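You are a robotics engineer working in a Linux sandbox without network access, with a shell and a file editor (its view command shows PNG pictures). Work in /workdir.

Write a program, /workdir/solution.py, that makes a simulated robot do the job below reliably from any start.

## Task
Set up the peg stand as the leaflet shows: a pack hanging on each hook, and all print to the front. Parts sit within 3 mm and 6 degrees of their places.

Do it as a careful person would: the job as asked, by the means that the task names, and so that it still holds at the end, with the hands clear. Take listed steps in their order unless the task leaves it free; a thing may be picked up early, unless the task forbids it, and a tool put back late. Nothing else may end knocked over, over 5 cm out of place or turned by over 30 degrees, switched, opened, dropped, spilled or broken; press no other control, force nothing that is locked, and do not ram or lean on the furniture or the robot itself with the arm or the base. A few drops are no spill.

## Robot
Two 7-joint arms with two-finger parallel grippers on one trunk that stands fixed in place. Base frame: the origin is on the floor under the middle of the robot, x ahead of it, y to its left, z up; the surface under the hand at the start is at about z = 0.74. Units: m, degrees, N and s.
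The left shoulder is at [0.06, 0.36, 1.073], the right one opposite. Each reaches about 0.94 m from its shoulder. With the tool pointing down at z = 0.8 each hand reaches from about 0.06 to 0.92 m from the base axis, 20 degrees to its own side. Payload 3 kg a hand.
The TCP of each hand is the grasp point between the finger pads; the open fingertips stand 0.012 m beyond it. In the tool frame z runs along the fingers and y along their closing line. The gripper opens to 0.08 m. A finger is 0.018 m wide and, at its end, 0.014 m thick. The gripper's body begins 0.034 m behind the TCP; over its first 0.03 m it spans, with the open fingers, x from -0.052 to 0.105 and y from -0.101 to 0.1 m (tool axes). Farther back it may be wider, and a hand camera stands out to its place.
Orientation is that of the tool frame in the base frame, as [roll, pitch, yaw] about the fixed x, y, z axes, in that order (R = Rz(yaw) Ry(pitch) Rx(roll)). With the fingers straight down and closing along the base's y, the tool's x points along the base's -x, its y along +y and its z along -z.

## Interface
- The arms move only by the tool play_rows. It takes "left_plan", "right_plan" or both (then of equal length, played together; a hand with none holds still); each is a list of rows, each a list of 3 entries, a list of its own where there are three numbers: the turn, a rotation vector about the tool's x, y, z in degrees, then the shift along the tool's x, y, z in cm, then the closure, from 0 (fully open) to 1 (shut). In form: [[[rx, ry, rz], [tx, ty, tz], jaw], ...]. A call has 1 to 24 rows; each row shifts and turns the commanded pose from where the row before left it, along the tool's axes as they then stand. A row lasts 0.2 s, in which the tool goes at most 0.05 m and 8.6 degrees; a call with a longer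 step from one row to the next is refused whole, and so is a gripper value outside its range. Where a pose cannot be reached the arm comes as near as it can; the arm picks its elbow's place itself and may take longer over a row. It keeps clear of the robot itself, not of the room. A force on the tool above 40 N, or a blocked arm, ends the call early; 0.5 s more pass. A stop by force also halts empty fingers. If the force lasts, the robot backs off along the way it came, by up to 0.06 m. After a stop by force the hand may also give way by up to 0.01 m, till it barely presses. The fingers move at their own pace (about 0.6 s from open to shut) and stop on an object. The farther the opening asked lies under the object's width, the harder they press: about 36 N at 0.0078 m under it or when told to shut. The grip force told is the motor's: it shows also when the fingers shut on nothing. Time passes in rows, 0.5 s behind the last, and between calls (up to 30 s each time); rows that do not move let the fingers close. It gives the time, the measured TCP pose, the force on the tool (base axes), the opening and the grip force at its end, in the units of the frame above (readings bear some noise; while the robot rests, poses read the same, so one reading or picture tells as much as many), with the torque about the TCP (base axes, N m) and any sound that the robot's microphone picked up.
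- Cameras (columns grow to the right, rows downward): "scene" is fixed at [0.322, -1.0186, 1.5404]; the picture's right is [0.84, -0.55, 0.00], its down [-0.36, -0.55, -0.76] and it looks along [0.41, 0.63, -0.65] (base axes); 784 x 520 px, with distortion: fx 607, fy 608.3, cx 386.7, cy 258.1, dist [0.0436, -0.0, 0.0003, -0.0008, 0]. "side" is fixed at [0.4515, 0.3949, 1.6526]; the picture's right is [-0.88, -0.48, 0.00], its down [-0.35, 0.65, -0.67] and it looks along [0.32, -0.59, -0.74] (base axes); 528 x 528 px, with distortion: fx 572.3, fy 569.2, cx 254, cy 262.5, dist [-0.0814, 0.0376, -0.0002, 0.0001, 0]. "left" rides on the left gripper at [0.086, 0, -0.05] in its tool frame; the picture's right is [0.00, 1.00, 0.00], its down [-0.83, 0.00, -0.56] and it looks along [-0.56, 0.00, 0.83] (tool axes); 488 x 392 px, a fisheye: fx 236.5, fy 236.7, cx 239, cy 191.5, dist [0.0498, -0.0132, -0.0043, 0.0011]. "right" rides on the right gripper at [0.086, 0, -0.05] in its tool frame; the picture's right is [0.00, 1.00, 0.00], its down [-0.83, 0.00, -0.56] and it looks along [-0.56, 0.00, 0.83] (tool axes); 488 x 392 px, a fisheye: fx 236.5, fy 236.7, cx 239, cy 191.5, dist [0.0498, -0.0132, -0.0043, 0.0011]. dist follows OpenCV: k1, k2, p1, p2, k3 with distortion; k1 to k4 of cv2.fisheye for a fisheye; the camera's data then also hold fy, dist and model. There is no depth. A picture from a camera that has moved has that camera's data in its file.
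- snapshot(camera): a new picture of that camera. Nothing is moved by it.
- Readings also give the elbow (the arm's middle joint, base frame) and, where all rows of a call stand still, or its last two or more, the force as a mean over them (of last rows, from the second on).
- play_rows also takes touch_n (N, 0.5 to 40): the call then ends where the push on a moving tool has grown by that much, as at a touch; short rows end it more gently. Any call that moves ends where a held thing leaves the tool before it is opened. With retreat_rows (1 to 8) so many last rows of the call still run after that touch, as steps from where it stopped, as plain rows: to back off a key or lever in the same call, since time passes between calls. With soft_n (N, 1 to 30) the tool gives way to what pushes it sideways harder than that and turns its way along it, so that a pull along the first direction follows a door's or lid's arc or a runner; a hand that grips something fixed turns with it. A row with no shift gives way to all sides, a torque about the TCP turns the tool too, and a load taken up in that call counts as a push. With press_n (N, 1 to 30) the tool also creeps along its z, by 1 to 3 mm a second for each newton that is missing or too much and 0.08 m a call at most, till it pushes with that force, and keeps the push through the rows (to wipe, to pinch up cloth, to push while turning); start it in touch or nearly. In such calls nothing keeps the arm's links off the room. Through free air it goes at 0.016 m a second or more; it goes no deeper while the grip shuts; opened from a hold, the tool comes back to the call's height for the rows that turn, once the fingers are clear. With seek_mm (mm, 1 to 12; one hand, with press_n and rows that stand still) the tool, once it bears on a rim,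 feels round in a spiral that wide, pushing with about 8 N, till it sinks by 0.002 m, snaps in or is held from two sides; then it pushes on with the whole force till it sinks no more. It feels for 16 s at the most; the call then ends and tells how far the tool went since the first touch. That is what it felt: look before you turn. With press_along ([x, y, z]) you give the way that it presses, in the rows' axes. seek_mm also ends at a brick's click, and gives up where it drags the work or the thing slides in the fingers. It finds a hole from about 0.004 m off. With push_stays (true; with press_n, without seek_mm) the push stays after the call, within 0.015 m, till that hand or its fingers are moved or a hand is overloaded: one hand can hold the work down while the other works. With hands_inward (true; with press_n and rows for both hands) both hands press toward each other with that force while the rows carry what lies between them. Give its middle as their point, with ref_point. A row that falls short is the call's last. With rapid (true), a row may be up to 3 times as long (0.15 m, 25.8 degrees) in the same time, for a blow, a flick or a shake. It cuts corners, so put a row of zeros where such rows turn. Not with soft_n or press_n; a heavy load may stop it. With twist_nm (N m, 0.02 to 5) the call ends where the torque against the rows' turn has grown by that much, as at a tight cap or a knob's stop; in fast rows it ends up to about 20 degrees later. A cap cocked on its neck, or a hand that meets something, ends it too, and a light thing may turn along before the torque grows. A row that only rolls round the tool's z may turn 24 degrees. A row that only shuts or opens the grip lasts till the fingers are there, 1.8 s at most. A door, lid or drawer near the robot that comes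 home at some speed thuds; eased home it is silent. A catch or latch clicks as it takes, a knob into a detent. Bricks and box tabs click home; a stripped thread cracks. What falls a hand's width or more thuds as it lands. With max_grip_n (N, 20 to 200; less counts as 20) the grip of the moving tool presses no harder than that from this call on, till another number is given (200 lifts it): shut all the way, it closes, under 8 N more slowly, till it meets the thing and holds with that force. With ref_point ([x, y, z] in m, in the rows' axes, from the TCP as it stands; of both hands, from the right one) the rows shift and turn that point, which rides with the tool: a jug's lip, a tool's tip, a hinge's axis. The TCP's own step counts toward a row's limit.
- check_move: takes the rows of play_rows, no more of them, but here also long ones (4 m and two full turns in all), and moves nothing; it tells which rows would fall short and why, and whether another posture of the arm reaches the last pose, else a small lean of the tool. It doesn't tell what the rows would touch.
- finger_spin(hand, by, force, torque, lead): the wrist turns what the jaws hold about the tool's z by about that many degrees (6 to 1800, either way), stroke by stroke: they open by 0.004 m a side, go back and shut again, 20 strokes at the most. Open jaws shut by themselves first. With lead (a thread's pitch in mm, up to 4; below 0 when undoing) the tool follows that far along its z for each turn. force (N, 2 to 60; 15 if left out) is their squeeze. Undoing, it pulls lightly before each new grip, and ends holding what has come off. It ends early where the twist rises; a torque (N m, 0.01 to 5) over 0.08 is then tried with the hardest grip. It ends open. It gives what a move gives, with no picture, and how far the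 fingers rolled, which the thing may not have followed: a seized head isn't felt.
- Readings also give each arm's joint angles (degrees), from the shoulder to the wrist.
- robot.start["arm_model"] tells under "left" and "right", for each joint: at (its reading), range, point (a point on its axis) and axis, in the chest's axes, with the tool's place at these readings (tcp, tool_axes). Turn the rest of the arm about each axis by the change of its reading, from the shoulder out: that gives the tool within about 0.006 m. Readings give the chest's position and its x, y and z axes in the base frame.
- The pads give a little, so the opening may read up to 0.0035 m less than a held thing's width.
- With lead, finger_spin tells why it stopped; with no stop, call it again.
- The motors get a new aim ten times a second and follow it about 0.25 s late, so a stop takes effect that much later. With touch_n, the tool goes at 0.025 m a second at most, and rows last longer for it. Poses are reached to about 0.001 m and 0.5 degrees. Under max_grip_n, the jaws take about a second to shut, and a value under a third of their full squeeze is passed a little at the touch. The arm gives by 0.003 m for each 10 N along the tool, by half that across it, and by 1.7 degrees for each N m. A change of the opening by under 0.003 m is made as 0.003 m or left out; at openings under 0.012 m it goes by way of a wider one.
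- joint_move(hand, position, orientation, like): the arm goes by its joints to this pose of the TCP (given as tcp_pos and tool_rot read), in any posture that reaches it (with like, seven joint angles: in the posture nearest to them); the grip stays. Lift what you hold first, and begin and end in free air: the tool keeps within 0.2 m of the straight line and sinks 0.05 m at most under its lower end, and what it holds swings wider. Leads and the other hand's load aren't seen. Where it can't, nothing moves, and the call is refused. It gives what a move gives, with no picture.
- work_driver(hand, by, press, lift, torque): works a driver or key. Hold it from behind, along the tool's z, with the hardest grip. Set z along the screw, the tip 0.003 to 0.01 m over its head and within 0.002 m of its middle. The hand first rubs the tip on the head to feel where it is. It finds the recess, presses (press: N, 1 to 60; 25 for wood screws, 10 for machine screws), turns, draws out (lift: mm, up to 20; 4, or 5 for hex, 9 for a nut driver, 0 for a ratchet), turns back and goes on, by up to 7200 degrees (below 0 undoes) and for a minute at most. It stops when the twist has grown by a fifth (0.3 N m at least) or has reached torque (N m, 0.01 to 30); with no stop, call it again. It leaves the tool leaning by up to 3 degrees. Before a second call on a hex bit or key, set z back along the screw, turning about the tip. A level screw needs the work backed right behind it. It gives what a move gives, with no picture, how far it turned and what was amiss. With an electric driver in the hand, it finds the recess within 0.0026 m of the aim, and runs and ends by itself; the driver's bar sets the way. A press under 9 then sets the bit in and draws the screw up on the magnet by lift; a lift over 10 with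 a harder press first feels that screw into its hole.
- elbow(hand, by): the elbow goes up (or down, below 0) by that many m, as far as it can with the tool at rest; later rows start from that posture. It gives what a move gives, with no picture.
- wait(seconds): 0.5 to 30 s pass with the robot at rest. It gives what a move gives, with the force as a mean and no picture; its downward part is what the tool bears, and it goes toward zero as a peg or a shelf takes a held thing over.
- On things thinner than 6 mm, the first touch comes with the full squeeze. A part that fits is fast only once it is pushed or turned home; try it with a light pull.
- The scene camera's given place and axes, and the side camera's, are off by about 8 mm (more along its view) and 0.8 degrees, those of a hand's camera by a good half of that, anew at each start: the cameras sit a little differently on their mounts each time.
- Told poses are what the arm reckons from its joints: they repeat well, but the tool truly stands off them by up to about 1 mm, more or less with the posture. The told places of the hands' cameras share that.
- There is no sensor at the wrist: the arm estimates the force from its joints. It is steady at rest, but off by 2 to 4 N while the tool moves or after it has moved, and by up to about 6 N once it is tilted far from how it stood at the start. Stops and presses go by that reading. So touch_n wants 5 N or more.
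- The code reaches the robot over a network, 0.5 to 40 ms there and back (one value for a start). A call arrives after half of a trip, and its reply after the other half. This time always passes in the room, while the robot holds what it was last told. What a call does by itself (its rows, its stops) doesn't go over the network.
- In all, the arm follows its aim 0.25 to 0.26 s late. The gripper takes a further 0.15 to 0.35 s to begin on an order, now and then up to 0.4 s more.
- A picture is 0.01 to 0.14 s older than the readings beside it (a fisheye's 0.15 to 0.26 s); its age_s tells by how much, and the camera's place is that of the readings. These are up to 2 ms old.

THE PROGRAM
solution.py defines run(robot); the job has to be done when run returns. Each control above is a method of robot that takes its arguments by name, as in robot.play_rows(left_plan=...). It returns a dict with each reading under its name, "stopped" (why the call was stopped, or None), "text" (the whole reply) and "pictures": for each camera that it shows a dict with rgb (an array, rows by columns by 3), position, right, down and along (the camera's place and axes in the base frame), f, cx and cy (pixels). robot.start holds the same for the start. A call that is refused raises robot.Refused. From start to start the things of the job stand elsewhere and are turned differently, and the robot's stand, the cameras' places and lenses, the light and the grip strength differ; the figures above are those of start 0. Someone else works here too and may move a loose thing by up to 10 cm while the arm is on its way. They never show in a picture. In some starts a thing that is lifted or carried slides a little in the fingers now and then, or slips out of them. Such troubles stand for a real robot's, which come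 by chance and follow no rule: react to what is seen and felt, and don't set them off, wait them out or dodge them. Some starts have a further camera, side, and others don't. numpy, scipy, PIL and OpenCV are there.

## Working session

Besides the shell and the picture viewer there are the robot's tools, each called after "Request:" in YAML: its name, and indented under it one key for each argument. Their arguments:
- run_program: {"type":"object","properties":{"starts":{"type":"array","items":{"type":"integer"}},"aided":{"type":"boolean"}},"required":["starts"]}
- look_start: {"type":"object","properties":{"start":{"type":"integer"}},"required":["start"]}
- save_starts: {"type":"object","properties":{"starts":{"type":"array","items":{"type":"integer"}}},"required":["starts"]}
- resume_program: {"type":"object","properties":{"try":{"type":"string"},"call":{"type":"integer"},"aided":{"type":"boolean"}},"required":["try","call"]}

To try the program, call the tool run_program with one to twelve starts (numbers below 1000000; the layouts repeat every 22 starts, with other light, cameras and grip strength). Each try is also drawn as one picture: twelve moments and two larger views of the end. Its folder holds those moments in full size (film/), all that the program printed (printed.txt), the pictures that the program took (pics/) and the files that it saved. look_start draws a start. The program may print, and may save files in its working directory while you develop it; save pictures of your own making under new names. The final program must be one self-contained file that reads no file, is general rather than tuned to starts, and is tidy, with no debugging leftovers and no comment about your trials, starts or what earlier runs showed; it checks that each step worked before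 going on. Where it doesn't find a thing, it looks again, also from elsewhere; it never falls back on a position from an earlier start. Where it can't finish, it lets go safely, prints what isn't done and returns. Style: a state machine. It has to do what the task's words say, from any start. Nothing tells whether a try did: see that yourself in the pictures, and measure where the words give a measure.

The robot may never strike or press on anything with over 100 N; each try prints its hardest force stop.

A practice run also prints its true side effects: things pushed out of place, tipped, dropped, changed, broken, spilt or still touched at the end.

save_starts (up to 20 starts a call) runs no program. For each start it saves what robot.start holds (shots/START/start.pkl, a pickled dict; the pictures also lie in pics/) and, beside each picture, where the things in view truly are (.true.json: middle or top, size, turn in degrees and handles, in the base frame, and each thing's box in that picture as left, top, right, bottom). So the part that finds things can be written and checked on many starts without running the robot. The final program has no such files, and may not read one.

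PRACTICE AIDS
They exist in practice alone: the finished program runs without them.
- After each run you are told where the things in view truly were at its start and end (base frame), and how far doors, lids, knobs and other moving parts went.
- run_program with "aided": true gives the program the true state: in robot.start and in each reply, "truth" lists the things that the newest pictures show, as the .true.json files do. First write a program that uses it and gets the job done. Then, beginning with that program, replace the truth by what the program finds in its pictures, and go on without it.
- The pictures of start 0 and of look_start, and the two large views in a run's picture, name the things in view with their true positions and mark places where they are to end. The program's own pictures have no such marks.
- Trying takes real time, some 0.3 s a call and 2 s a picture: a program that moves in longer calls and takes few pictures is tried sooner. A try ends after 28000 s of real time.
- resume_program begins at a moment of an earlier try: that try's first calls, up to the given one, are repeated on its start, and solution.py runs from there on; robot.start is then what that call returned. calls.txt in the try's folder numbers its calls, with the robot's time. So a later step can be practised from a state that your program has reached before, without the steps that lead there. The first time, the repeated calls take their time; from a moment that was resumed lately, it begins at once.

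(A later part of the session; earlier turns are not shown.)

```bash
cd /workdir && ls && ls src && wc -l src/*.py && cat build.sh && cat src/h_main.py
```

```text
bak
build.sh
ed.py
ev.sh
geo.py
lg.sh
old
pics
runs
sf.sh
shots
sm.sh
sol.py
solution.py
src
start0
t_drop.py
t_fall.py
t_fall2.py
t_fall3.py
t_fall4.py
t_find.py
t_hold.py
t_hookfit.py
t_ik.py
t_met.py
t_plan.py
t_shapefit.py
t_survey.py
tmp
tools.py
v1.py
a_geometry.py
b_shapes.py
c_vision.py
d_arm.py
e_scene.py
f_planner.py
g_skills.py
h_main.py
x_base.py
x_inject.py
x_survey.py
x_t1.py
x_t2.py
x_t3.py
x_t4.py
x_t5.py
z_dev.py
   152 src/a_geometry.py
   200 src/b_shapes.py
   416 src/c_vision.py
   250 src/d_arm.py
   268 src/e_scene.py
   525 src/f_planner.py
   374 src/g_skills.py
   197 src/h_main.py
    80 src/x_base.py
    34 src/x_inject.py
    25 src/x_survey.py
    42 src/x_t1.py
    34 src/x_t2.py
    52 src/x_t3.py
    20 src/x_t4.py
    12 src/x_t5.py
   145 src/z_dev.py
  2826 total
#!/bin/sh
# build.sh [dev [extra.py ...] | final | resume STATEFILE [extra.py ...]]
cd /workdir; cat src/[a-h]_*.py > sol.py
m=$1; [ -n "$1" ] && shift
if [ "$m" = dev ]; then cat sol.py src/z_dev.py "$@" > solution.py
elif [ "$m" = resume ]; then f=$1; shift; cat sol.py src/z_dev.py "$@" > solution.py
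  python3 -c "
import base64,sys,os
f='$f'; _,n,st=os.path.basename(f)[:-4].split('_',2)
print('RESUME = (%r, %r, %d)'%(base64.b64encode(open(f,'rb').read()).decode(),st,int(n)))" >> solution.py
elif [ "$m" = final ]; then cp sol.py solution.py; fi


# ---------------------------------------------------------------- the state machine

class State(Enum):
    SURVEY = "look over the whole table"
    CHOOSE = "take up the first open task"
    SEARCH = "look for a thing that has gone"
    PLAN = "find the next step towards the thing's place"
    PICK = "take the thing"
    HAND_OVER = "pass it to the other hand"
    DRAG = "slide it to where it can be taken"
    PUT = "put it in its place, or down for a new grasp"
    LAY_ASIDE = "lay it on the table as it is held"
    CHECK = "see that it stayed where it was put"
    REVIEW = "measure the whole stand"
    RECOVER = "draw back and look again after a trouble"
    GIVE_UP = "lay down what is held"
    FINISH = "report, and take the hands away"
    DONE = "return"


Task = namedtuple("Task", "thing slot")

STATE_FOR_SITE = {"origin": State.PICK, "hand-over": State.HAND_OVER, "drag": State.DRAG}
SURVEY_OFFSETS = np.array([[0, 0, 0], [-0.05, 0.06, 0.02], [0.02, -0.06, 0.03], [-0.09, 0, 0]])
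SEARCH_RADII = (0.09, 0.18)
MOST_TROUBLES = 20
MOST_PLANS = 70


class Job:
    """Runs the skills in the leaflet's order. Each handler returns the next state."""

    def __init__(self, robot):
        self.robot = robot
        self.skills = Skills(robot)
        self.scene, self.planner = self.skills.scene, self.skills.planner
        self.task = self.step = self.putter = None
        self.counts = Counter()

    def run(self, state=State.SURVEY):
        while state is not State.DONE:
            try:
                state = getattr(self, state.name.lower())()
            except (Trouble, self.robot.Refused) as trouble:
                print(f"{state.name}: {trouble}")
                state = self.after_trouble(state)

    def after_trouble(self, state):
        if state in (State.PICK, State.HAND_OVER, State.DRAG, State.PUT):
            self.planner.shun(self.task.thing, self.step)
        if state is State.FINISH:
            return State.DONE
        if state is State.GIVE_UP:
            return State.FINISH
        return State.RECOVER if self.count("trouble") <= MOST_TROUBLES else State.GIVE_UP

    def count(self, what):
        """How often this has now happened in the present task."""
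        self.counts[what, self.task] += 1
        return self.counts[what, self.task]

    def open_tasks(self):
        """What is not in its place: the hooks from the right, the packs from the left, the header."""
        scene, tasks = self.scene, []
        hung = [is_placed(pack, scene.pack_place(slot)) for slot, pack in enumerate(scene.packs)]
        spare = [hook for hook in scene.hooks if hook not in map(scene.hook_in, range(3))]
        for slot in (2, 1, 0):
            if not scene.hook_in(slot) and all(scene.hanging_slot(pack) != slot for pack in scene.known()):
                spare.sort(key=lambda hook: -1 if hook.carrier else np.inf if hook.pose is None
                           else length(hook.middle - scene.hook_place(slot)[:3, 3]))
                tasks.append(Task(spare.pop(0), slot))
        tasks += [Task(pack, slot) for slot, pack in enumerate(scene.packs) if not hung[slot]]
        if not is_placed(scene.header, scene.header_place()):
            tasks.append(Task(scene.header, None))
        return tasks

    # ---- states

    def survey(self):
        done = self.count("survey") - 1
        if done == len(SURVEY_OFFSETS):
            return State.GIVE_UP
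        self.skills.survey(SURVEY_OFFSETS[done])
        return State.SURVEY if self.scene.frame.pose is None else State.CHOOSE

    def choose(self):
        if self.scene.frame.pose is None:
            return State.SURVEY
        tasks = self.open_tasks()
        if not tasks:
            return State.REVIEW
        self.task = next((task for task in tasks if task.thing.carrier), tasks[0])
        return State.SEARCH if self.task.thing.pose is None or self.newly_lost() else State.PLAN

    def newly_lost(self):
        return [thing for thing in self.scene.things
                if thing.pose is None and thing.last_pose is not None and self.counts[thing] < len(SEARCH_RADII)]

    def search(self):
        for thing in self.newly_lost():
            self.counts[thing] += 1
            self.skills.search(thing, SEARCH_RADII[self.counts[thing] - 1])
            if thing.pose is not None:
                self.counts[thing] = 0
            return State.CHOOSE
        return State.SURVEY

    def plan(self):
        if self.count("plan") > MOST_PLANS:
            return State.GIVE_UP
        thing = self.task.thing
        if thing.carrier and thing.carrier.grasp.rough:
            return State.LAY_ASIDE
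        last_resort = self.counts["laid aside", self.task] >= 2
        steps = self.planner.route(thing, self.planner.goals(*self.task), last_resort)
        if not steps and thing.carrier:
            return State.LAY_ASIDE
        steps = steps or self.planner.dragging(thing) or self.planner.shifting(thing)
        if not steps:
            if self.count("no way") > 2:
                return State.GIVE_UP
            raise Trouble(f"there is no way to put the {thing.name} in its place")
        self.step = steps[0]
        return STATE_FOR_SITE.get(self.step.site.kind, State.PUT)

    def pick(self):
        self.skills.pick(self.task.thing, self.step)
        return State.PLAN

    def hand_over(self):
        self.skills.hand_over(self.task.thing, self.step)
        return State.PLAN

    def drag(self):
        self.skills.drag(self.task.thing, self.step)
        self.task.thing.lose()
        return State.CHOOSE

    def put(self):
        self.putter = self.skills.put(self.task.thing, self.step.site)
        return State.CHECK

    def lay_aside(self):
        thing = self.task.thing
        self.count("laid aside")
        self.skills.lay_aside(thing.carrier)
        thing.lose()
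        return State.CHOOSE

    def check(self):
        thing = self.task.thing
        self.skills.check(thing, self.putter)
        if self.step.grasp is None and thing in [task.thing for task in self.open_tasks()]:
            self.skills.examine([thing], 0.18, 2)
        return State.CHOOSE

    def review(self):
        if not self.skills.examine([part for part in self.scene.parts if part.pose is not None], 0.27, 2):
            raise Trouble("there is no place to look at the stand from")
        return State.CHOOSE if self.open_tasks() else State.FINISH

    def recover(self):
        for arm in self.skills.arms:
            if self.scene.frame.pose is not None:
                self.skills.withdraw(arm)
        thing = self.task and self.task.thing
        if thing and thing.carrier:
            if self.count("trouble in hand") % 3 == 0 or thing.carrier.grasp.rough:
                return State.LAY_ASIDE
            self.skills.watch(thing.carrier)
            self.skills.inspect(thing.carrier)
        elif thing and thing.pose is not None:
            self.skills.examine([thing], 0.2, 2)
        return State.CHOOSE

    def give_up(self):
        for arm in self.skills.arms:
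            if arm.held:
                self.skills.lay_aside(arm)
        return State.FINISH

    def finish(self):
        if self.scene.frame.pose is None:
            print("Not done: the frame was not found.")
        elif self.open_tasks():
            print("Not in place:", ", ".join(task.thing.name for task in self.open_tasks()))
        else:
            print("The stand is set up.")
        for arm in self.skills.arms:
            self.skills.park(arm)
        return State.DONE


def run(robot):
    Job(robot).run()
```

```bash
cd /workdir && cat src/a_geometry.py src/b_shapes.py && cat src/z_dev.py | head -150
```

```text
"""Set up the peg stand: hooks on the bar, a pack on each hook, the header in the posts.

Every thing is found and measured by fitting its shape to the hand cameras' pictures.
A planner chooses grasps, set-downs and hand-overs, and a state machine runs the steps,
checks each one and goes back where a thing has moved, slid or fallen.

Poses are 4 x 4 matrices in the base frame, in metres. A thing's own axes are: x towards
its back, y to its left as the robot faces its front, z up.
"""
import itertools
import math
from collections import Counter, namedtuple
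from enum import Enum

import cv2
import numpy as np
from scipy import ndimage
from scipy.linalg import block_diag
from scipy.spatial.transform import Rotation

MM = 0.001
DEG = math.pi / 180
TABLE_Z = 0.74
X, Y, Z = np.eye(3)


# ---------------------------------------------------------------- poses

def turn(vector):
    """Rotation matrices from rotation vectors."""
    vector = np.asarray(vector, float)
    return Rotation.from_rotvec(vector.reshape(-1, 3)).as_matrix().reshape(vector.shape + (3,))


def turn_vector(matrix):
    """Rotation vectors from rotation matrices or poses."""
    matrix = matrix[..., :3, :3]
    return Rotation.from_matrix(matrix.reshape(-1, 3, 3)).as_rotvec().reshape(matrix.shape[:-1])


def pose(rotation=np.eye(3), place=(0, 0, 0)):
    place = np.asarray(place, float)
    result = np.zeros(np.broadcast_shapes(rotation.shape[:-2], place.shape[:-1]) + (4, 4))
    result[..., :3, :3], result[..., :3, 3], result[..., 3, 3] = rotation, place, 1
    return result


def shift(*millimetres):
    return pose(place=np.array(millimetres, float) * MM)


def about(axis, degrees):
    return pose(turn(np.multiply.outer(np.multiply(degrees, DEG), axis)))


def inverse(frame):
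    back = np.swapaxes(frame[..., :3, :3], -1, -2)
    return pose(back, -(back @ frame[..., :3, 3:])[..., 0])


def transform(frame, points):
    """Points (n, 3) of one or many poses, in the frame that the poses are given in."""
    return points @ np.swapaxes(frame[..., :3, :3], -1, -2) + frame[..., None, :3, 3]


def moved(frame, offset):
    return pose(frame[..., :3, :3], frame[..., :3, 3] + offset)


def nudged(frame, step, pivot):
    """The pose shifted by step[:3] and turned by step[3:] about a point, in base axes."""
    rotation = turn(step[..., 3:])
    arm = (rotation @ (frame[..., :3, 3] - pivot)[..., None])[..., 0]
    return pose(rotation @ frame[..., :3, :3], pivot + arm + step[..., :3])


def length(vectors):
    return np.linalg.norm(vectors, axis=-1)


def unit(vectors):
    return vectors / (length(vectors)[..., None] + 1e-12)


def angle_between(first, second):
    """The turn from one pose to another, in degrees."""
    trace = (first[..., :3, :3] * second[..., :3, :3]).sum((-1, -2))
    return np.arccos(np.clip((trace - 1) / 2, -1, 1)) / DEG


def swing(start, end):
    """The shortest turn from one direction to another, as a rotation vector."""
    normal = np.cross(start, end)
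    return unit(normal) * np.arctan2(length(normal), (start * end).sum(-1))[..., None]


class Boxes(namedtuple("Boxes", "poses halves")):
    """Oriented boxes: the poses of their middles and their half sizes."""

    def at(self, frame):
        return Boxes(frame[..., None, :, :] @ self.poses, self.halves)

    @staticmethod
    def join(groups):
        groups = [Boxes(np.zeros((0, 4, 4)), np.zeros((0, 3)))] + list(groups)
        return Boxes(*(np.concatenate(parts) for parts in zip(*groups)))

    def local(self, points):
        return transform(inverse(self.poses), points)

    def contain(self, points):
        return (abs(self.local(points)) < self.halves[:, None]).all(-1).any(0)

    def lowest(self):
        return (self.poses[:, 2, 3] - (abs(self.poses[:, 2, :3]) * self.halves).sum(1)).min()

    def entry(self, eye, offsets):
        """Where the rays eye + t * offsets first meet a box, as t."""
        start = self.local(eye[None])
        slope = 1 / (offsets @ self.poses[:, :3, :3] + 1e-15)
        middle, spread = -start * slope, (self.halves[:, None] - 0.05 * MM) * abs(slope)
        near, far = (middle - spread).max(-1), (middle + spread).min(-1)
        return np.where((far > near) & (near > 0), near, np.inf).min(0, initial=np.inf)

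    def clearance(self, others, limit=0.04):
        """For each set (first axis) of these boxes, a lower bound of the gap to the others."""
        poses = self.poses.reshape((-1,) + self.poses.shape[-3:])
        halves = np.broadcast_to(self.halves, poses.shape[:2] + (3,))
        result = np.full(len(poses), limit)
        centres = others.local(poses[..., :3, 3].reshape(-1, 3))
        outside = length(np.maximum(abs(centres) - others.halves[:, None], 0))
        other, own = np.nonzero(outside < length(halves).ravel() + limit)
        a, b = others.halves[other], halves.reshape(-1, 3)[own]
        t = centres[other, own]
        r = np.swapaxes(others.poses[other, :3, :3], 1, 2) @ poses.reshape(-1, 4, 4)[own, :3, :3]
        s = abs(r)
        gap = np.maximum((abs(t) - a - np.einsum("nij,nj->ni", s, b)).max(1),
                         (abs(np.einsum("ni,nij->nj", t, r)) - b - np.einsum("ni,nij->nj", a, s)).max(1))
        for i, j in itertools.product(range(3), repeat=2):
            i1, i2, j1, j2 = (i + 1) % 3, (i + 2) % 3, (j + 1) % 3, (j + 2) % 3
            size = np.hypot(r[:, i1, j], r[:, i2, j])
            apart = (abs(t[:, i2] * r[:, i1, j] - t[:, i1] * r[:, i2, j]) - a[:, i1] * s[:, i2, j]
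                     - a[:, i2] * s[:, i1, j] - b[:, j1] * s[:, i, j2] - b[:, j2] * s[:, i, j1])
            gap = np.where(size > 0.05, np.maximum(gap, apart / (size + 1e-9)), gap)
        np.minimum.at(result, own // poses.shape[1], gap)
        return result


def box(x, y, z, frame=np.eye(4)):
    """One box from its extents in mm; a single number stands for plus and minus that."""
    span = np.array([(-e, e) if np.isscalar(e) else sorted(e) for e in (x, y, z)], float) * MM
    return Boxes((frame @ pose(place=span.mean(1)))[None], (np.diff(span, axis=1) / 2).T)


# ---------------------------------------------------------------- shapes

def scatter(count):
    """Evenly spread points in the square from -1 to 1."""
    steps = np.arange(count)[:, None] + 0.5
    return np.hstack([steps / count, steps * 0.6180339887 % 1]) * 2 - 1


class Shape:
    """A rigid shape with what is needed to find it: coloured surface points and edge points.

    parts: (box, colour or None if it varies); rods: (from, to, radius) in mm; prints: (box, colour) that recolour
    the surface inside them; rests: the turns in which it can stand or lie on a level top;
    flips: the turns that only its print gives away.
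    """

    def __init__(self, parts, prints=(), rods=(), rod_colour=None, rests=(np.eye(4),), flips=(),
                 spacing=2.0, points=500):
        self.flips = np.array([np.eye(4), *flips])
        self.blocks = Boxes.join(part for part, _ in parts)
        self.shiny = Boxes.join(part for part, colour in parts if not colour)
        parts = parts + [(self._round_rod(*rod), rod_colour) for rod in rods]
        self.solid = Boxes.join(part for part, _ in parts)
        signs = np.array(list(itertools.product((-1, 1), repeat=3)))
        self.corners = transform(self.solid.poses, signs * self.solid.halves[:, None]).reshape(-1, 3)
        self.rests = np.array([moved(rest, -Z * min(transform(rest, self.corners)[:, 2].min(), 0)) for rest in rests])
        self._cover(parts, prints, points)
        self._outline(rods, spacing * MM)
        self.radius = length(self.corners - self.middle).max()

    @staticmethod
    def _round_rod(start, end, radius):
        start, end = np.array(start) * MM, np.array(end) * MM
        frame = pose(turn(swing(Z, unit(end - start))), (start + end) / 2)
        return box(0.7 * radius, 0.7 * radius, length(end - start) / 2 / MM, frame)

    def _cover(self, parts, prints, count):
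        faces = [(frame, half, axis, side, colour) for (((frame,), (half,)), colour) in parts
                 for axis in range(3) for side in (-1, 1) if colour]
        areas = [4 * half.prod() / half[axis] for _, half, axis, _, _ in faces]
        columns = []
        for (frame, half, axis, side, colour), area in zip(faces, areas):
            n = max(3, round(count * area / sum(areas)))
            across = sorted(set(range(3)) - {axis}, key=lambda k: -half[k])
            local = np.full((n, 3), float(side))
            local[:, across] = scatter(n)
            columns.append((transform(frame, local * half), np.tile(side * frame[:3, axis], (n, 1)),
                            np.full(n, area / n), np.full(n, colour, object)))
        points, normals, areas, colours = map(np.concatenate, zip(*columns))
        for region, colour in prints:
            colours[region.contain(points)] = colour
        bare = ~self.blocks.contain(points + 0.1 * MM * normals)
        self.points, self.normals, self.areas = points[bare], normals[bare], areas[bare]
        self.palette = sorted(set(colours[bare]))
        self.colours = np.array([self.palette.index(colour) for colour in colours[bare]])
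        self.middle = np.average(self.points, axis=0, weights=self.areas)

    def _outline(self, rods, spacing):
        columns = []

        def along(start, end):
            n = max(2, round(length(end - start) / spacing))
            return start + np.outer((np.arange(n) + 0.5) / n, end - start)

        def add(points, direction, outward, radius=0.0):
            columns.append((points, *(np.tile(way, (len(points), 1)) for way in (unit(direction), outward)),
                            np.full(len(points), radius)))

        for frame, half in zip(*self.blocks):
            for axis, u, v in itertools.product(range(3), (-1, 1), (-1, 1)):
                a, b, c = (frame[:3, (axis + k) % 3] * half[(axis + k) % 3] for k in range(3))
                middle = frame[:3, 3] + u * b + v * c
                points = along(middle - a, middle + a)
                filled = sum(self.blocks.contain(points + 0.1 * MM * (i * unit(b) + j * unit(c)))
                             for i in (-1, 1) for j in (-1, 1))
                add(points[filled == 1], a, u * unit(b) + v * unit(c))
        for start, end, radius in rods:
            start, end = np.array(start) * MM, np.array(end) * MM
            for side in (radius, -radius):
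                add(along(start, end), end - start, np.zeros(3), side * MM)
        self.edge_points, self.edge_ways, self.edge_outwards, self.edge_radii = map(np.concatenate, zip(*columns))
        self.spacing = spacing


HOOK_PITCH = 85
BASE_TOP = 12
BAR_TOP = 164
POST_TOP = 216
SLOT_FLOOR = 200.4
RACK_PITCH = 65
RACK_TOP = 50
PRONG_DROP = 21.8
PRONG_REACH = 67.5
PRONG_SAG = 1.2
PACK_HEIGHT = 106.2
HOLE_MIDDLE = 91.3
HANG_HEIGHT = 96.2
HOLE_TOP = 98.5
PACK_AHEAD = 35
HEADER_HALF = 140
HEADER_HEIGHT = 70
HOLDER_FLOOR = 6
HOLDER_TOP = 21

LYING = [about(Y, 90), about(Y, -90), about(X, 90), about(X, -90)]

FRAME = Shape(
    [(box((-110.4, 30), 150.2, (5.4, BASE_TOP)), "dark"), (box(3.1, 127.6, (136.3, BAR_TOP)), None)]
    + [(part, "dark") for side in (-1, 1) for part in (
        box(7.6, (127.6 * side, 146.8 * side), (BASE_TOP, SLOT_FLOOR)),
        box((2.3, 7.6), (127.6 * side, 146.8 * side), (SLOT_FLOOR, POST_TOP)),
        box((-7.6, -2.3), (127.6 * side, 146.8 * side), (SLOT_FLOOR, POST_TOP)),
        box(2.3, (140.5 * side, 146.8 * side), (SLOT_FLOOR, POST_TOP)))]
    + [(box(3, (10.9 * side, 16.5 * side), (BAR_TOP, 171.5), shift(0, k * HOOK_PITCH, 0)), "dark")
       for k in (-1, 0, 1) for side in (-1, 1)],
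    spacing=2.5, points=1200)

RACK = Shape([(box(20, 105, (0, 5)), "brown"), (box(3, 90, (5, RACK_TOP)), "brown")], spacing=3)

HOOK = Shape(
    [(box(3.3, 9.8, (4.8, 19.8)), "white"), (box(7.3, 9.9, (0, 4.8)), "white"),
     (box((-7.3, -3.5), 9.9, (-29.7, 0)), "white"), (box((3.4, 7.3), 9.9, (-19, 0)), "white")],
    rods=[((-7.3, 0, -PRONG_DROP), (-56, 0, -PRONG_DROP), 1.2), ((-56, 0, -PRONG_DROP), (-PRONG_REACH, 0, -18), 1.2)],
    rod_colour="label", rests=[np.eye(4), about(Y, -150), about(Y, 90)] + LYING[2:], spacing=1.2, points=450)

PACKS = {colour: Shape(
    [(box(9.7, 22.6, (0, 78.2)), colour), (box(1.1, 22.6, (78.2, 86.4)), colour),
     (box(1.1, 22.6, (HOLE_TOP, PACK_HEIGHT)), colour)]
    + [(part, colour) for side in (-1, 1) for part in (
        box(1.1, (7.9 * side, 22.6 * side), (86.4, HOLE_TOP)),
        box(1.1, (0, 10 * side), (0, 4.5), shift(0, 0, HOLE_TOP) @ about(X, -27 * side)))],
    prints=[(box((9.6, 11), 23, (0, 78.2)), "label")], rests=[np.eye(4)] + LYING, flips=[about(Z, 180)], points=700)
    for colour in ("red", "blue", "yellow")}


def header_board(bottom):
    """The header's part and its prints, with its lower edge at that height."""
    base = shift(0, 0, bottom)
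    return ([(box(2, HEADER_HALF, (0, HEADER_HEIGHT), base), "pale")],
            [(box((-3, -1.9), HEADER_HALF, (0, HEADER_HEIGHT), base), "pink"),
             (box((-3, -1.9), 114, (39, 60), base), "title")])


HEADER = Shape(*header_board(0), rests=LYING[:2], spacing=3, points=1000,
               flips=[about(Z, 180)] + [shift(0, 0, HEADER_HEIGHT) @ about(axis, 180) for axis in (X, Y)])

HOLDER_PARTS = [(box(15, 160, (0, HOLDER_FLOOR)), "brown")] + [
    (box((2.5 * side, 8 * side), 146, (HOLDER_FLOOR, HOLDER_TOP)), "brown") for side in (-1, 1)]
HOLDER = Shape(HOLDER_PARTS, spacing=4)
FULL_HOLDER = Shape(HOLDER_PARTS + header_board(HOLDER_FLOOR)[0], header_board(HOLDER_FLOOR)[1], spacing=4, points=1200)

LEAFLET = Shape([(box((0, 3), 210, (0, 300), shift(0, 0, 4) @ about(Y, 30)), "paper"),
                 (box((0, 190), 210, (0, 3)), None)], spacing=8, points=900)

FINGERTIP = 12
FINGER_HALF = 9
HAND_BODY = Boxes.join([
    box(25, 102, (-46, -33)), box(33, 104, (-112, -46)), box((-55, -28), 24, (-100, -54)),
    box((28, 90), 14, (-95, -62)), box(22, 22, (-26, 2), shift(86, 0, -50) @ about(Y, -34.25)),
    box(45, 24, (-260, -112)), box(35, 35, (-260, -112)), box(24, 45, (-260, -112))])


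def finger_boxes(width):
    """The fingers in the tool's frame, the jaws being that far apart."""
    inner = width / 2 / MM
    return Boxes.join(part for side in (-1, 1) for part in (
        box(FINGER_HALF, (side * inner, side * (inner + 14)), (-10, FINGERTIP)),
        box(10.5, (side * (inner + 1), side * (inner + 21)), (-22, -10)),
        box(10.5, (side * (inner + 8), side * (inner + 28)), (-36, -22))))


def hand_boxes(width):
    return Boxes.join([finger_boxes(width), HAND_BODY])


class Thing:
    """A thing in the room; its pose is None while its place is not known."""

    def __init__(self, name, shape):
        self.name, self.shape = name, shape
        self.pose = self.last_pose = self.carrier = None
        self.is_dim = False

    def lose(self):
        if self.pose is not None:
            self.pose, self.last_pose = None, self.pose

    @property
    def middle(self):
        return transform(self.pose, self.shape.middle[None])[0]

    @property
    def outline(self):
        return transform(self.pose, self.shape.corners[::3])

    @property
    def solid(self):
        return self.shape.solid.at(self.pose)


# ================================================================ development only
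import pickle, time, copy, base64, zlib, traceback, sys, io
np.set_printoptions(precision=1, suppress=True, linewidth=220)
DEV = dict(log=None, t=0.0, n=0, calls=0, truth=[], job=None, cpu=time.process_time())
PACKCOL = {'pack of hair pins': 'red', 'pack of hair ties': 'blue', 'pack of hair clips': 'yellow'}
def heading(frame): return math.atan2(frame[1, 0], frame[0, 0]) / DEG
def log(*a):
    print('%6.1f #%d' % (DEV['t'], DEV['calls']), *a, file=DEV['log']); DEV['log'].flush()
def perr(T, U):
    return np.r_[(T[:3, 3] - U[:3, 3]) * 1e3, np.degrees(turn_vector(T @ inverse(U)))].round(1)
import warnings; warnings.filterwarnings('ignore', 'Gimbal')
def pstr(T):
    return 'None' if T is None else '(%.4f %.4f %.4f)' % tuple(T[:3, 3]) + str(Rotation.from_matrix(T[:3, :3]).as_euler('xyz', degrees=True).round(1))
CENTRE = {FRAME: ('peg stand frame', (-40, 0, 108)), HOOK: ('display hook', (-30, 0, -5)), HEADER: ('header board', (0, 0, 35))}
CENTRE.update({PACKS[c]: (n, (0, 0, 53)) for n, c in PACKCOL.items()})
def vs_truth(thing):
    if thing.pose is None or thing.shape not in CENTRE: return ''
    name, c = CENTRE[thing.shape]; mine = (thing.pose @ shift(*c))[:3, 3]
    ts = [t for t in DEV['truth'] if t['name'] == name]
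    if not ts: return ''
    t = min(ts, key=lambda t: length(mine - t['centre']))
    return 'ERR %s yaw %.1f tilt %.1f/%s' % (((mine - t['centre']) * 1e3).round(1), (heading(thing.pose) - t['yaw'] - 90 + 180) % 360 - 180, np.degrees(np.arccos(np.clip(thing.pose[2, 2], -1, 1))), t.get('tilt'))
class Spy:
    def __init__(s, robot): s.r = robot; s.start = robot.start; s.Refused = robot.Refused
    def play_rows(s, **k):
        r = s.r.play_rows(**k); DEV['t'] = r['t']; DEV['calls'] += 1
        side = 'left' if 'left_plan' in k else 'right'
        DEV['text'] = r['text']
        snd = [l for l in r['text'].split('\n') if 'sound' in l or 'thud' in l or 'heard' in l]
        if r['stopped'] and 'as much as was asked' not in r['stopped'] or snd: log('   STOP', side, (r['stopped'] or '')[:130], 'F', r[side + '_contact_force'], snd)
        return r
    def joint_move(s, **k):
        r = s.r.joint_move(**k); DEV['calls'] += 1; log('   joint_move', k['hand'], np.round(k['like']), '->', r[k['hand'] + '_joint angles'], r['stopped']); return r
    def snapshot(s, **k):
        r = s.r.snapshot(**k); DEV['calls'] += 1; DEV['truth'] = (r.get('truth') or []) + [t for t in DEV['truth'] if DEV.get('tt') == DEV['calls'] - 2 and t['name'] not in [u['name'] for u in r.get('truth') or []]]; DEV['tt'] = DEV['calls']
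        return r
def wrap(cls, name, after):
    f = getattr(cls, name)
    def g(*a, **k):
        r = f(*a, **k); after(r, *a, **k); return r
    setattr(cls, name, g)
def _look(v, arm):
    DEV['n'] += 1; v.n = DEV['n']; sc = DEV['job'].scene
    pickle.dump(dict(rgb=v.rgb, hand=v.hand, parts=tuple(v.robot_parts), side=arm.side, w=arm.width, mount_error=arm.camera.mount_error, wood=arm.camera.wood, told=arm.camera.told_mount,
                     focal=arm.camera.focal, centre=arm.camera.centre, bend=arm.camera.bend, truth=DEV['truth'], poses=[t.pose for t in sc.things], held=[bool(t.carrier) for t in sc.things],
                     grasp=arm.grasp and tuple(arm.grasp), margins=None if sc.table is None else (sc.table.margins * 200).astype(np.uint8)), open('v%03d.pkl' % v.n, 'wb'))
wrap(Arm, 'look', _look)
wrap(Arm, 'read', lambda r, a, reply: setattr(a, 'force', np.array(reply[a.side + '_contact_force'])))
wrap(View, '__init__', lambda r, s, c, rgb, *a: setattr(s, 'rgb', rgb))
_pol = Scene._polish
def _polish(s, thing, ev, *a):
    r = _pol(s, thing, ev, *a); DEV.setdefault('merits', []).append(round(float(r.merit), 2)); return r
Scene._polish = _polish
def merits(): return DEV.pop('merits', [])
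_follow = Scene.follow
def follow(s, thing, views, spread, **k):
    b = thing.pose; r = _follow(s, thing, views, spread, **k)
    log('   follow', thing.name, [v.n for v in views], r, merits(), 'moved', perr(thing.pose, b), vs_truth(thing)); return r
Scene.follow = follow
_track = Scene.track
def track(s, thing, views, base=None):
    b = thing.pose; r = _track(s, thing, views, base)
    log('   track', thing.name, [v.n for v in views], r, 'moved', perr(thing.pose, b), vs_truth(thing)); return r
Scene.track = track
_measure = Scene.measure
def measure(s, priors, views, *a, **k):
    b = {t: t.pose for t in priors}; r = _measure(s, priors, views, *a, **k)
    for t in priors:
        if r[t] < .55 or abs(perr(t.pose, b[t])).max() > 1 or len(priors) > 1: log('   measure', t.name, [v.n for v in views], 'met %.2f' % r[t], 'moved', perr(t.pose, b[t]), vs_truth(t))
    return r
Scene.measure = measure
wrap(Scene, 'find', lambda r, s, t, v: log('   find', t.name, [x.n for x in v], sorted(merits())[::-1][:3], 'DIM' if t.is_dim and r else '', pstr(t.pose), vs_truth(t)))
wrap(Thing, 'lose', lambda r, t: log('   LOST', t.name, pstr(t.last_pose)))
wrap(Arm, 'jaws', lambda r, a, w, **k: k and log('   jaws', a.side, w, k, '->', a.width, 'F', a.force))
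def _feel(r, a, hands, *x, **k): (r or length(a.force) > 5) and log('   feel', a.side, r, 'left', perr(a.pose, hands[-1]), 'F', a.force)
wrap(Arm, 'feel', _feel)
def _move(r, a, hands, *x, **k):
    e = perr(a.pose, hands[-1])
    if length(e[:3]) > 1.8: log('   move', a.side, len(hands), pstr(hands[-1]), e, 'q', np.degrees(a.joints).round().astype(int))
wrap(Arm, 'move', _move)
_mv = Arm.move
def mv(a, hands, *x, **k):
    try: return _mv(a, hands, *x, **k)
    except FellShort: log('   SHORT', a.side, pstr(hands[-1]), perr(a.pose, hands[-1]), 'q', np.degrees(a.joints).round(), 'other', pstr(a.other.pose), [l[:300] for l in DEV['text'].split('\n') if 'row' in l or 'reach' in l]); raise
Arm.move = mv
def _ins(r, s, arm, base=None):
    if arm.held is s.scene.header and base: log('   header in seat', perr(arm.held.pose, s.scene.header_place()))
wrap(Skills, 'inspect', _ins)
def gdesc(g):
    T = g.pose; return '%s%s from%s cam%s' % ('xyz'[abs(T[:3, 1]).argmax()], (T[:3, 3] * 1e3).round().astype(int), (-T[:3, 2] * 100).round().astype(int), (T[:3, 0] * 10).round().astype(int))
wrap(Planner, 'route', lambda r, *a, **k: log('   route', 'NONE' if r is None else ' | '.join(
    '%s %s %s %s' % (s.site.kind, pstr(s.site.way[0]) if s.site.kind in ('table', 'hand-over') else 'lean%d' % round(angle_between(s.site.lean, np.eye(3))), s.arm.side, gdesc(s.grasp) if s.grasp else '') for s in r)))
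wrap(Planner, 'shifting', lambda r, p, t: log('   shifting', r and (r[0].arm.side, pstr(t.pose @ r[0].grasp.pose), 'w %.0f' % (r[0].grasp.width * 1e3), gdesc(r[0].grasp))))
wrap(Planner, 'dragging', lambda r, p, t: log('   dragging', r and (r[0].arm.side, pstr(t.pose @ r[0].grasp.pose), (r[0].site.way[-1] - r[0].site.way[0])[:3, 3] * 1e3, r[0].site.cost, gdesc(r[0].grasp))))
wrap(Arm, 'wipe', lambda r, a, *x: log('   wipe', pstr(a.pose), a.force))
SHAPES = dict(FRAME=FRAME, RACK=RACK, HOLDER=HOLDER, HOOK=HOOK, HEADER=HEADER, LEAFLET=LEAFLET, **PACKS)
class P(pickle.Pickler):
    def persistent_id(s, o):
        if isinstance(o, Spy): return 'robot'
        if isinstance(o, Shape): return [k for k, v in SHAPES.items() if v is o][0]
        if isinstance(o, np.ndarray) and o.size > 50000 and o.dtype != np.uint8: return 'big'
        if isinstance(o, type) and o.__name__ in globals() and globals()[o.__name__] is o: return 'class:' + o.__name__
def save_state(job, name):
    g, t = job.planner.grasps, job.scene.table; job.planner.grasps = None
    if t: t.small = np.rint(t.margins * 1000).clip(0, 255).astype(np.uint8)
    f = io.BytesIO(); P(f).dump((job, DEV['n'])); job.planner.grasps = g
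    open('state_%04d_%s.bin' % (DEV['calls'], name), 'wb').write(zlib.compress(f.getvalue()))
def load_state(blob, robot):
    class U(pickle.Unpickler):
        def persistent_load(s, k): return robot if k == 'robot' else None if k == 'big' else globals()[k[6:]] if k.startswith('class:') else SHAPES[k]
    job, DEV['n'] = U(io.BytesIO(zlib.decompress(blob))).load()
    job.planner.grasps = Planner(job.scene, job.skills.arms).grasps
    job.planner.__dict__.setdefault('random', np.random.default_rng(0))
    for th in job.scene.things: th.__dict__.setdefault('is_dim', False)
    t = job.scene.table; t.margins = t.small / 1000.
    t.grid = np.stack(np.meshgrid([TABLE_Z], np.arange(0.2, 1.4, t.CELL), np.arange(-1.2, 0.8, t.CELL), indexing="ij"), -1)[..., [1, 2, 0]]
    for a in job.skills.arms:
        c = a.camera; c.rays = c._rays(); c.usable = (c.rays[..., 2] > math.cos(60 * DEG)) & ((c.rays @ c.told_mount[2, :3]) > 0.26)
    return job
def spy_state(name):
    f = getattr(Job, name)
    def g(job):
        log(name.upper(), job.task and (job.task.thing.name, job.task.slot), 'cpu %.0f' % (time.process_time() - DEV['cpu']))
        if name in ('choose', 'plan', 'recover'): save_state(job, name)
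        if name == 'plan' and DEV.get('at_plan'): DEV['at_plan'](job)
        try: return f(job)
        except Trouble as e: log('TROUBLE', e); raise
    setattr(Job, name, g)
for st in State:
    if st is not State.DONE: spy_state(st.name.lower())
RESUME = None
def run(robot):
    DEV['log'] = open('log.txt', 'w'); spy = Spy(robot)
    try:
        if RESUME:
            job = DEV['job'] = load_state(base64.b64decode(RESUME[0]), spy); DEV['calls'] = RESUME[2]
            job.run(State[RESUME[1].upper()])
        else:
            job = DEV['job'] = Job(spy); job.run()
        sc = job.scene
        log('END', [(t.name, perr(t.pose, p)) for t, p in [(sc.packs[k], sc.pack_place(k)) for k in range(3)] + [(sc.header, sc.header_place())] if t.pose is not None])
    except Exception:
        log(traceback.format_exc()); print(traceback.format_exc()[-600:])
```

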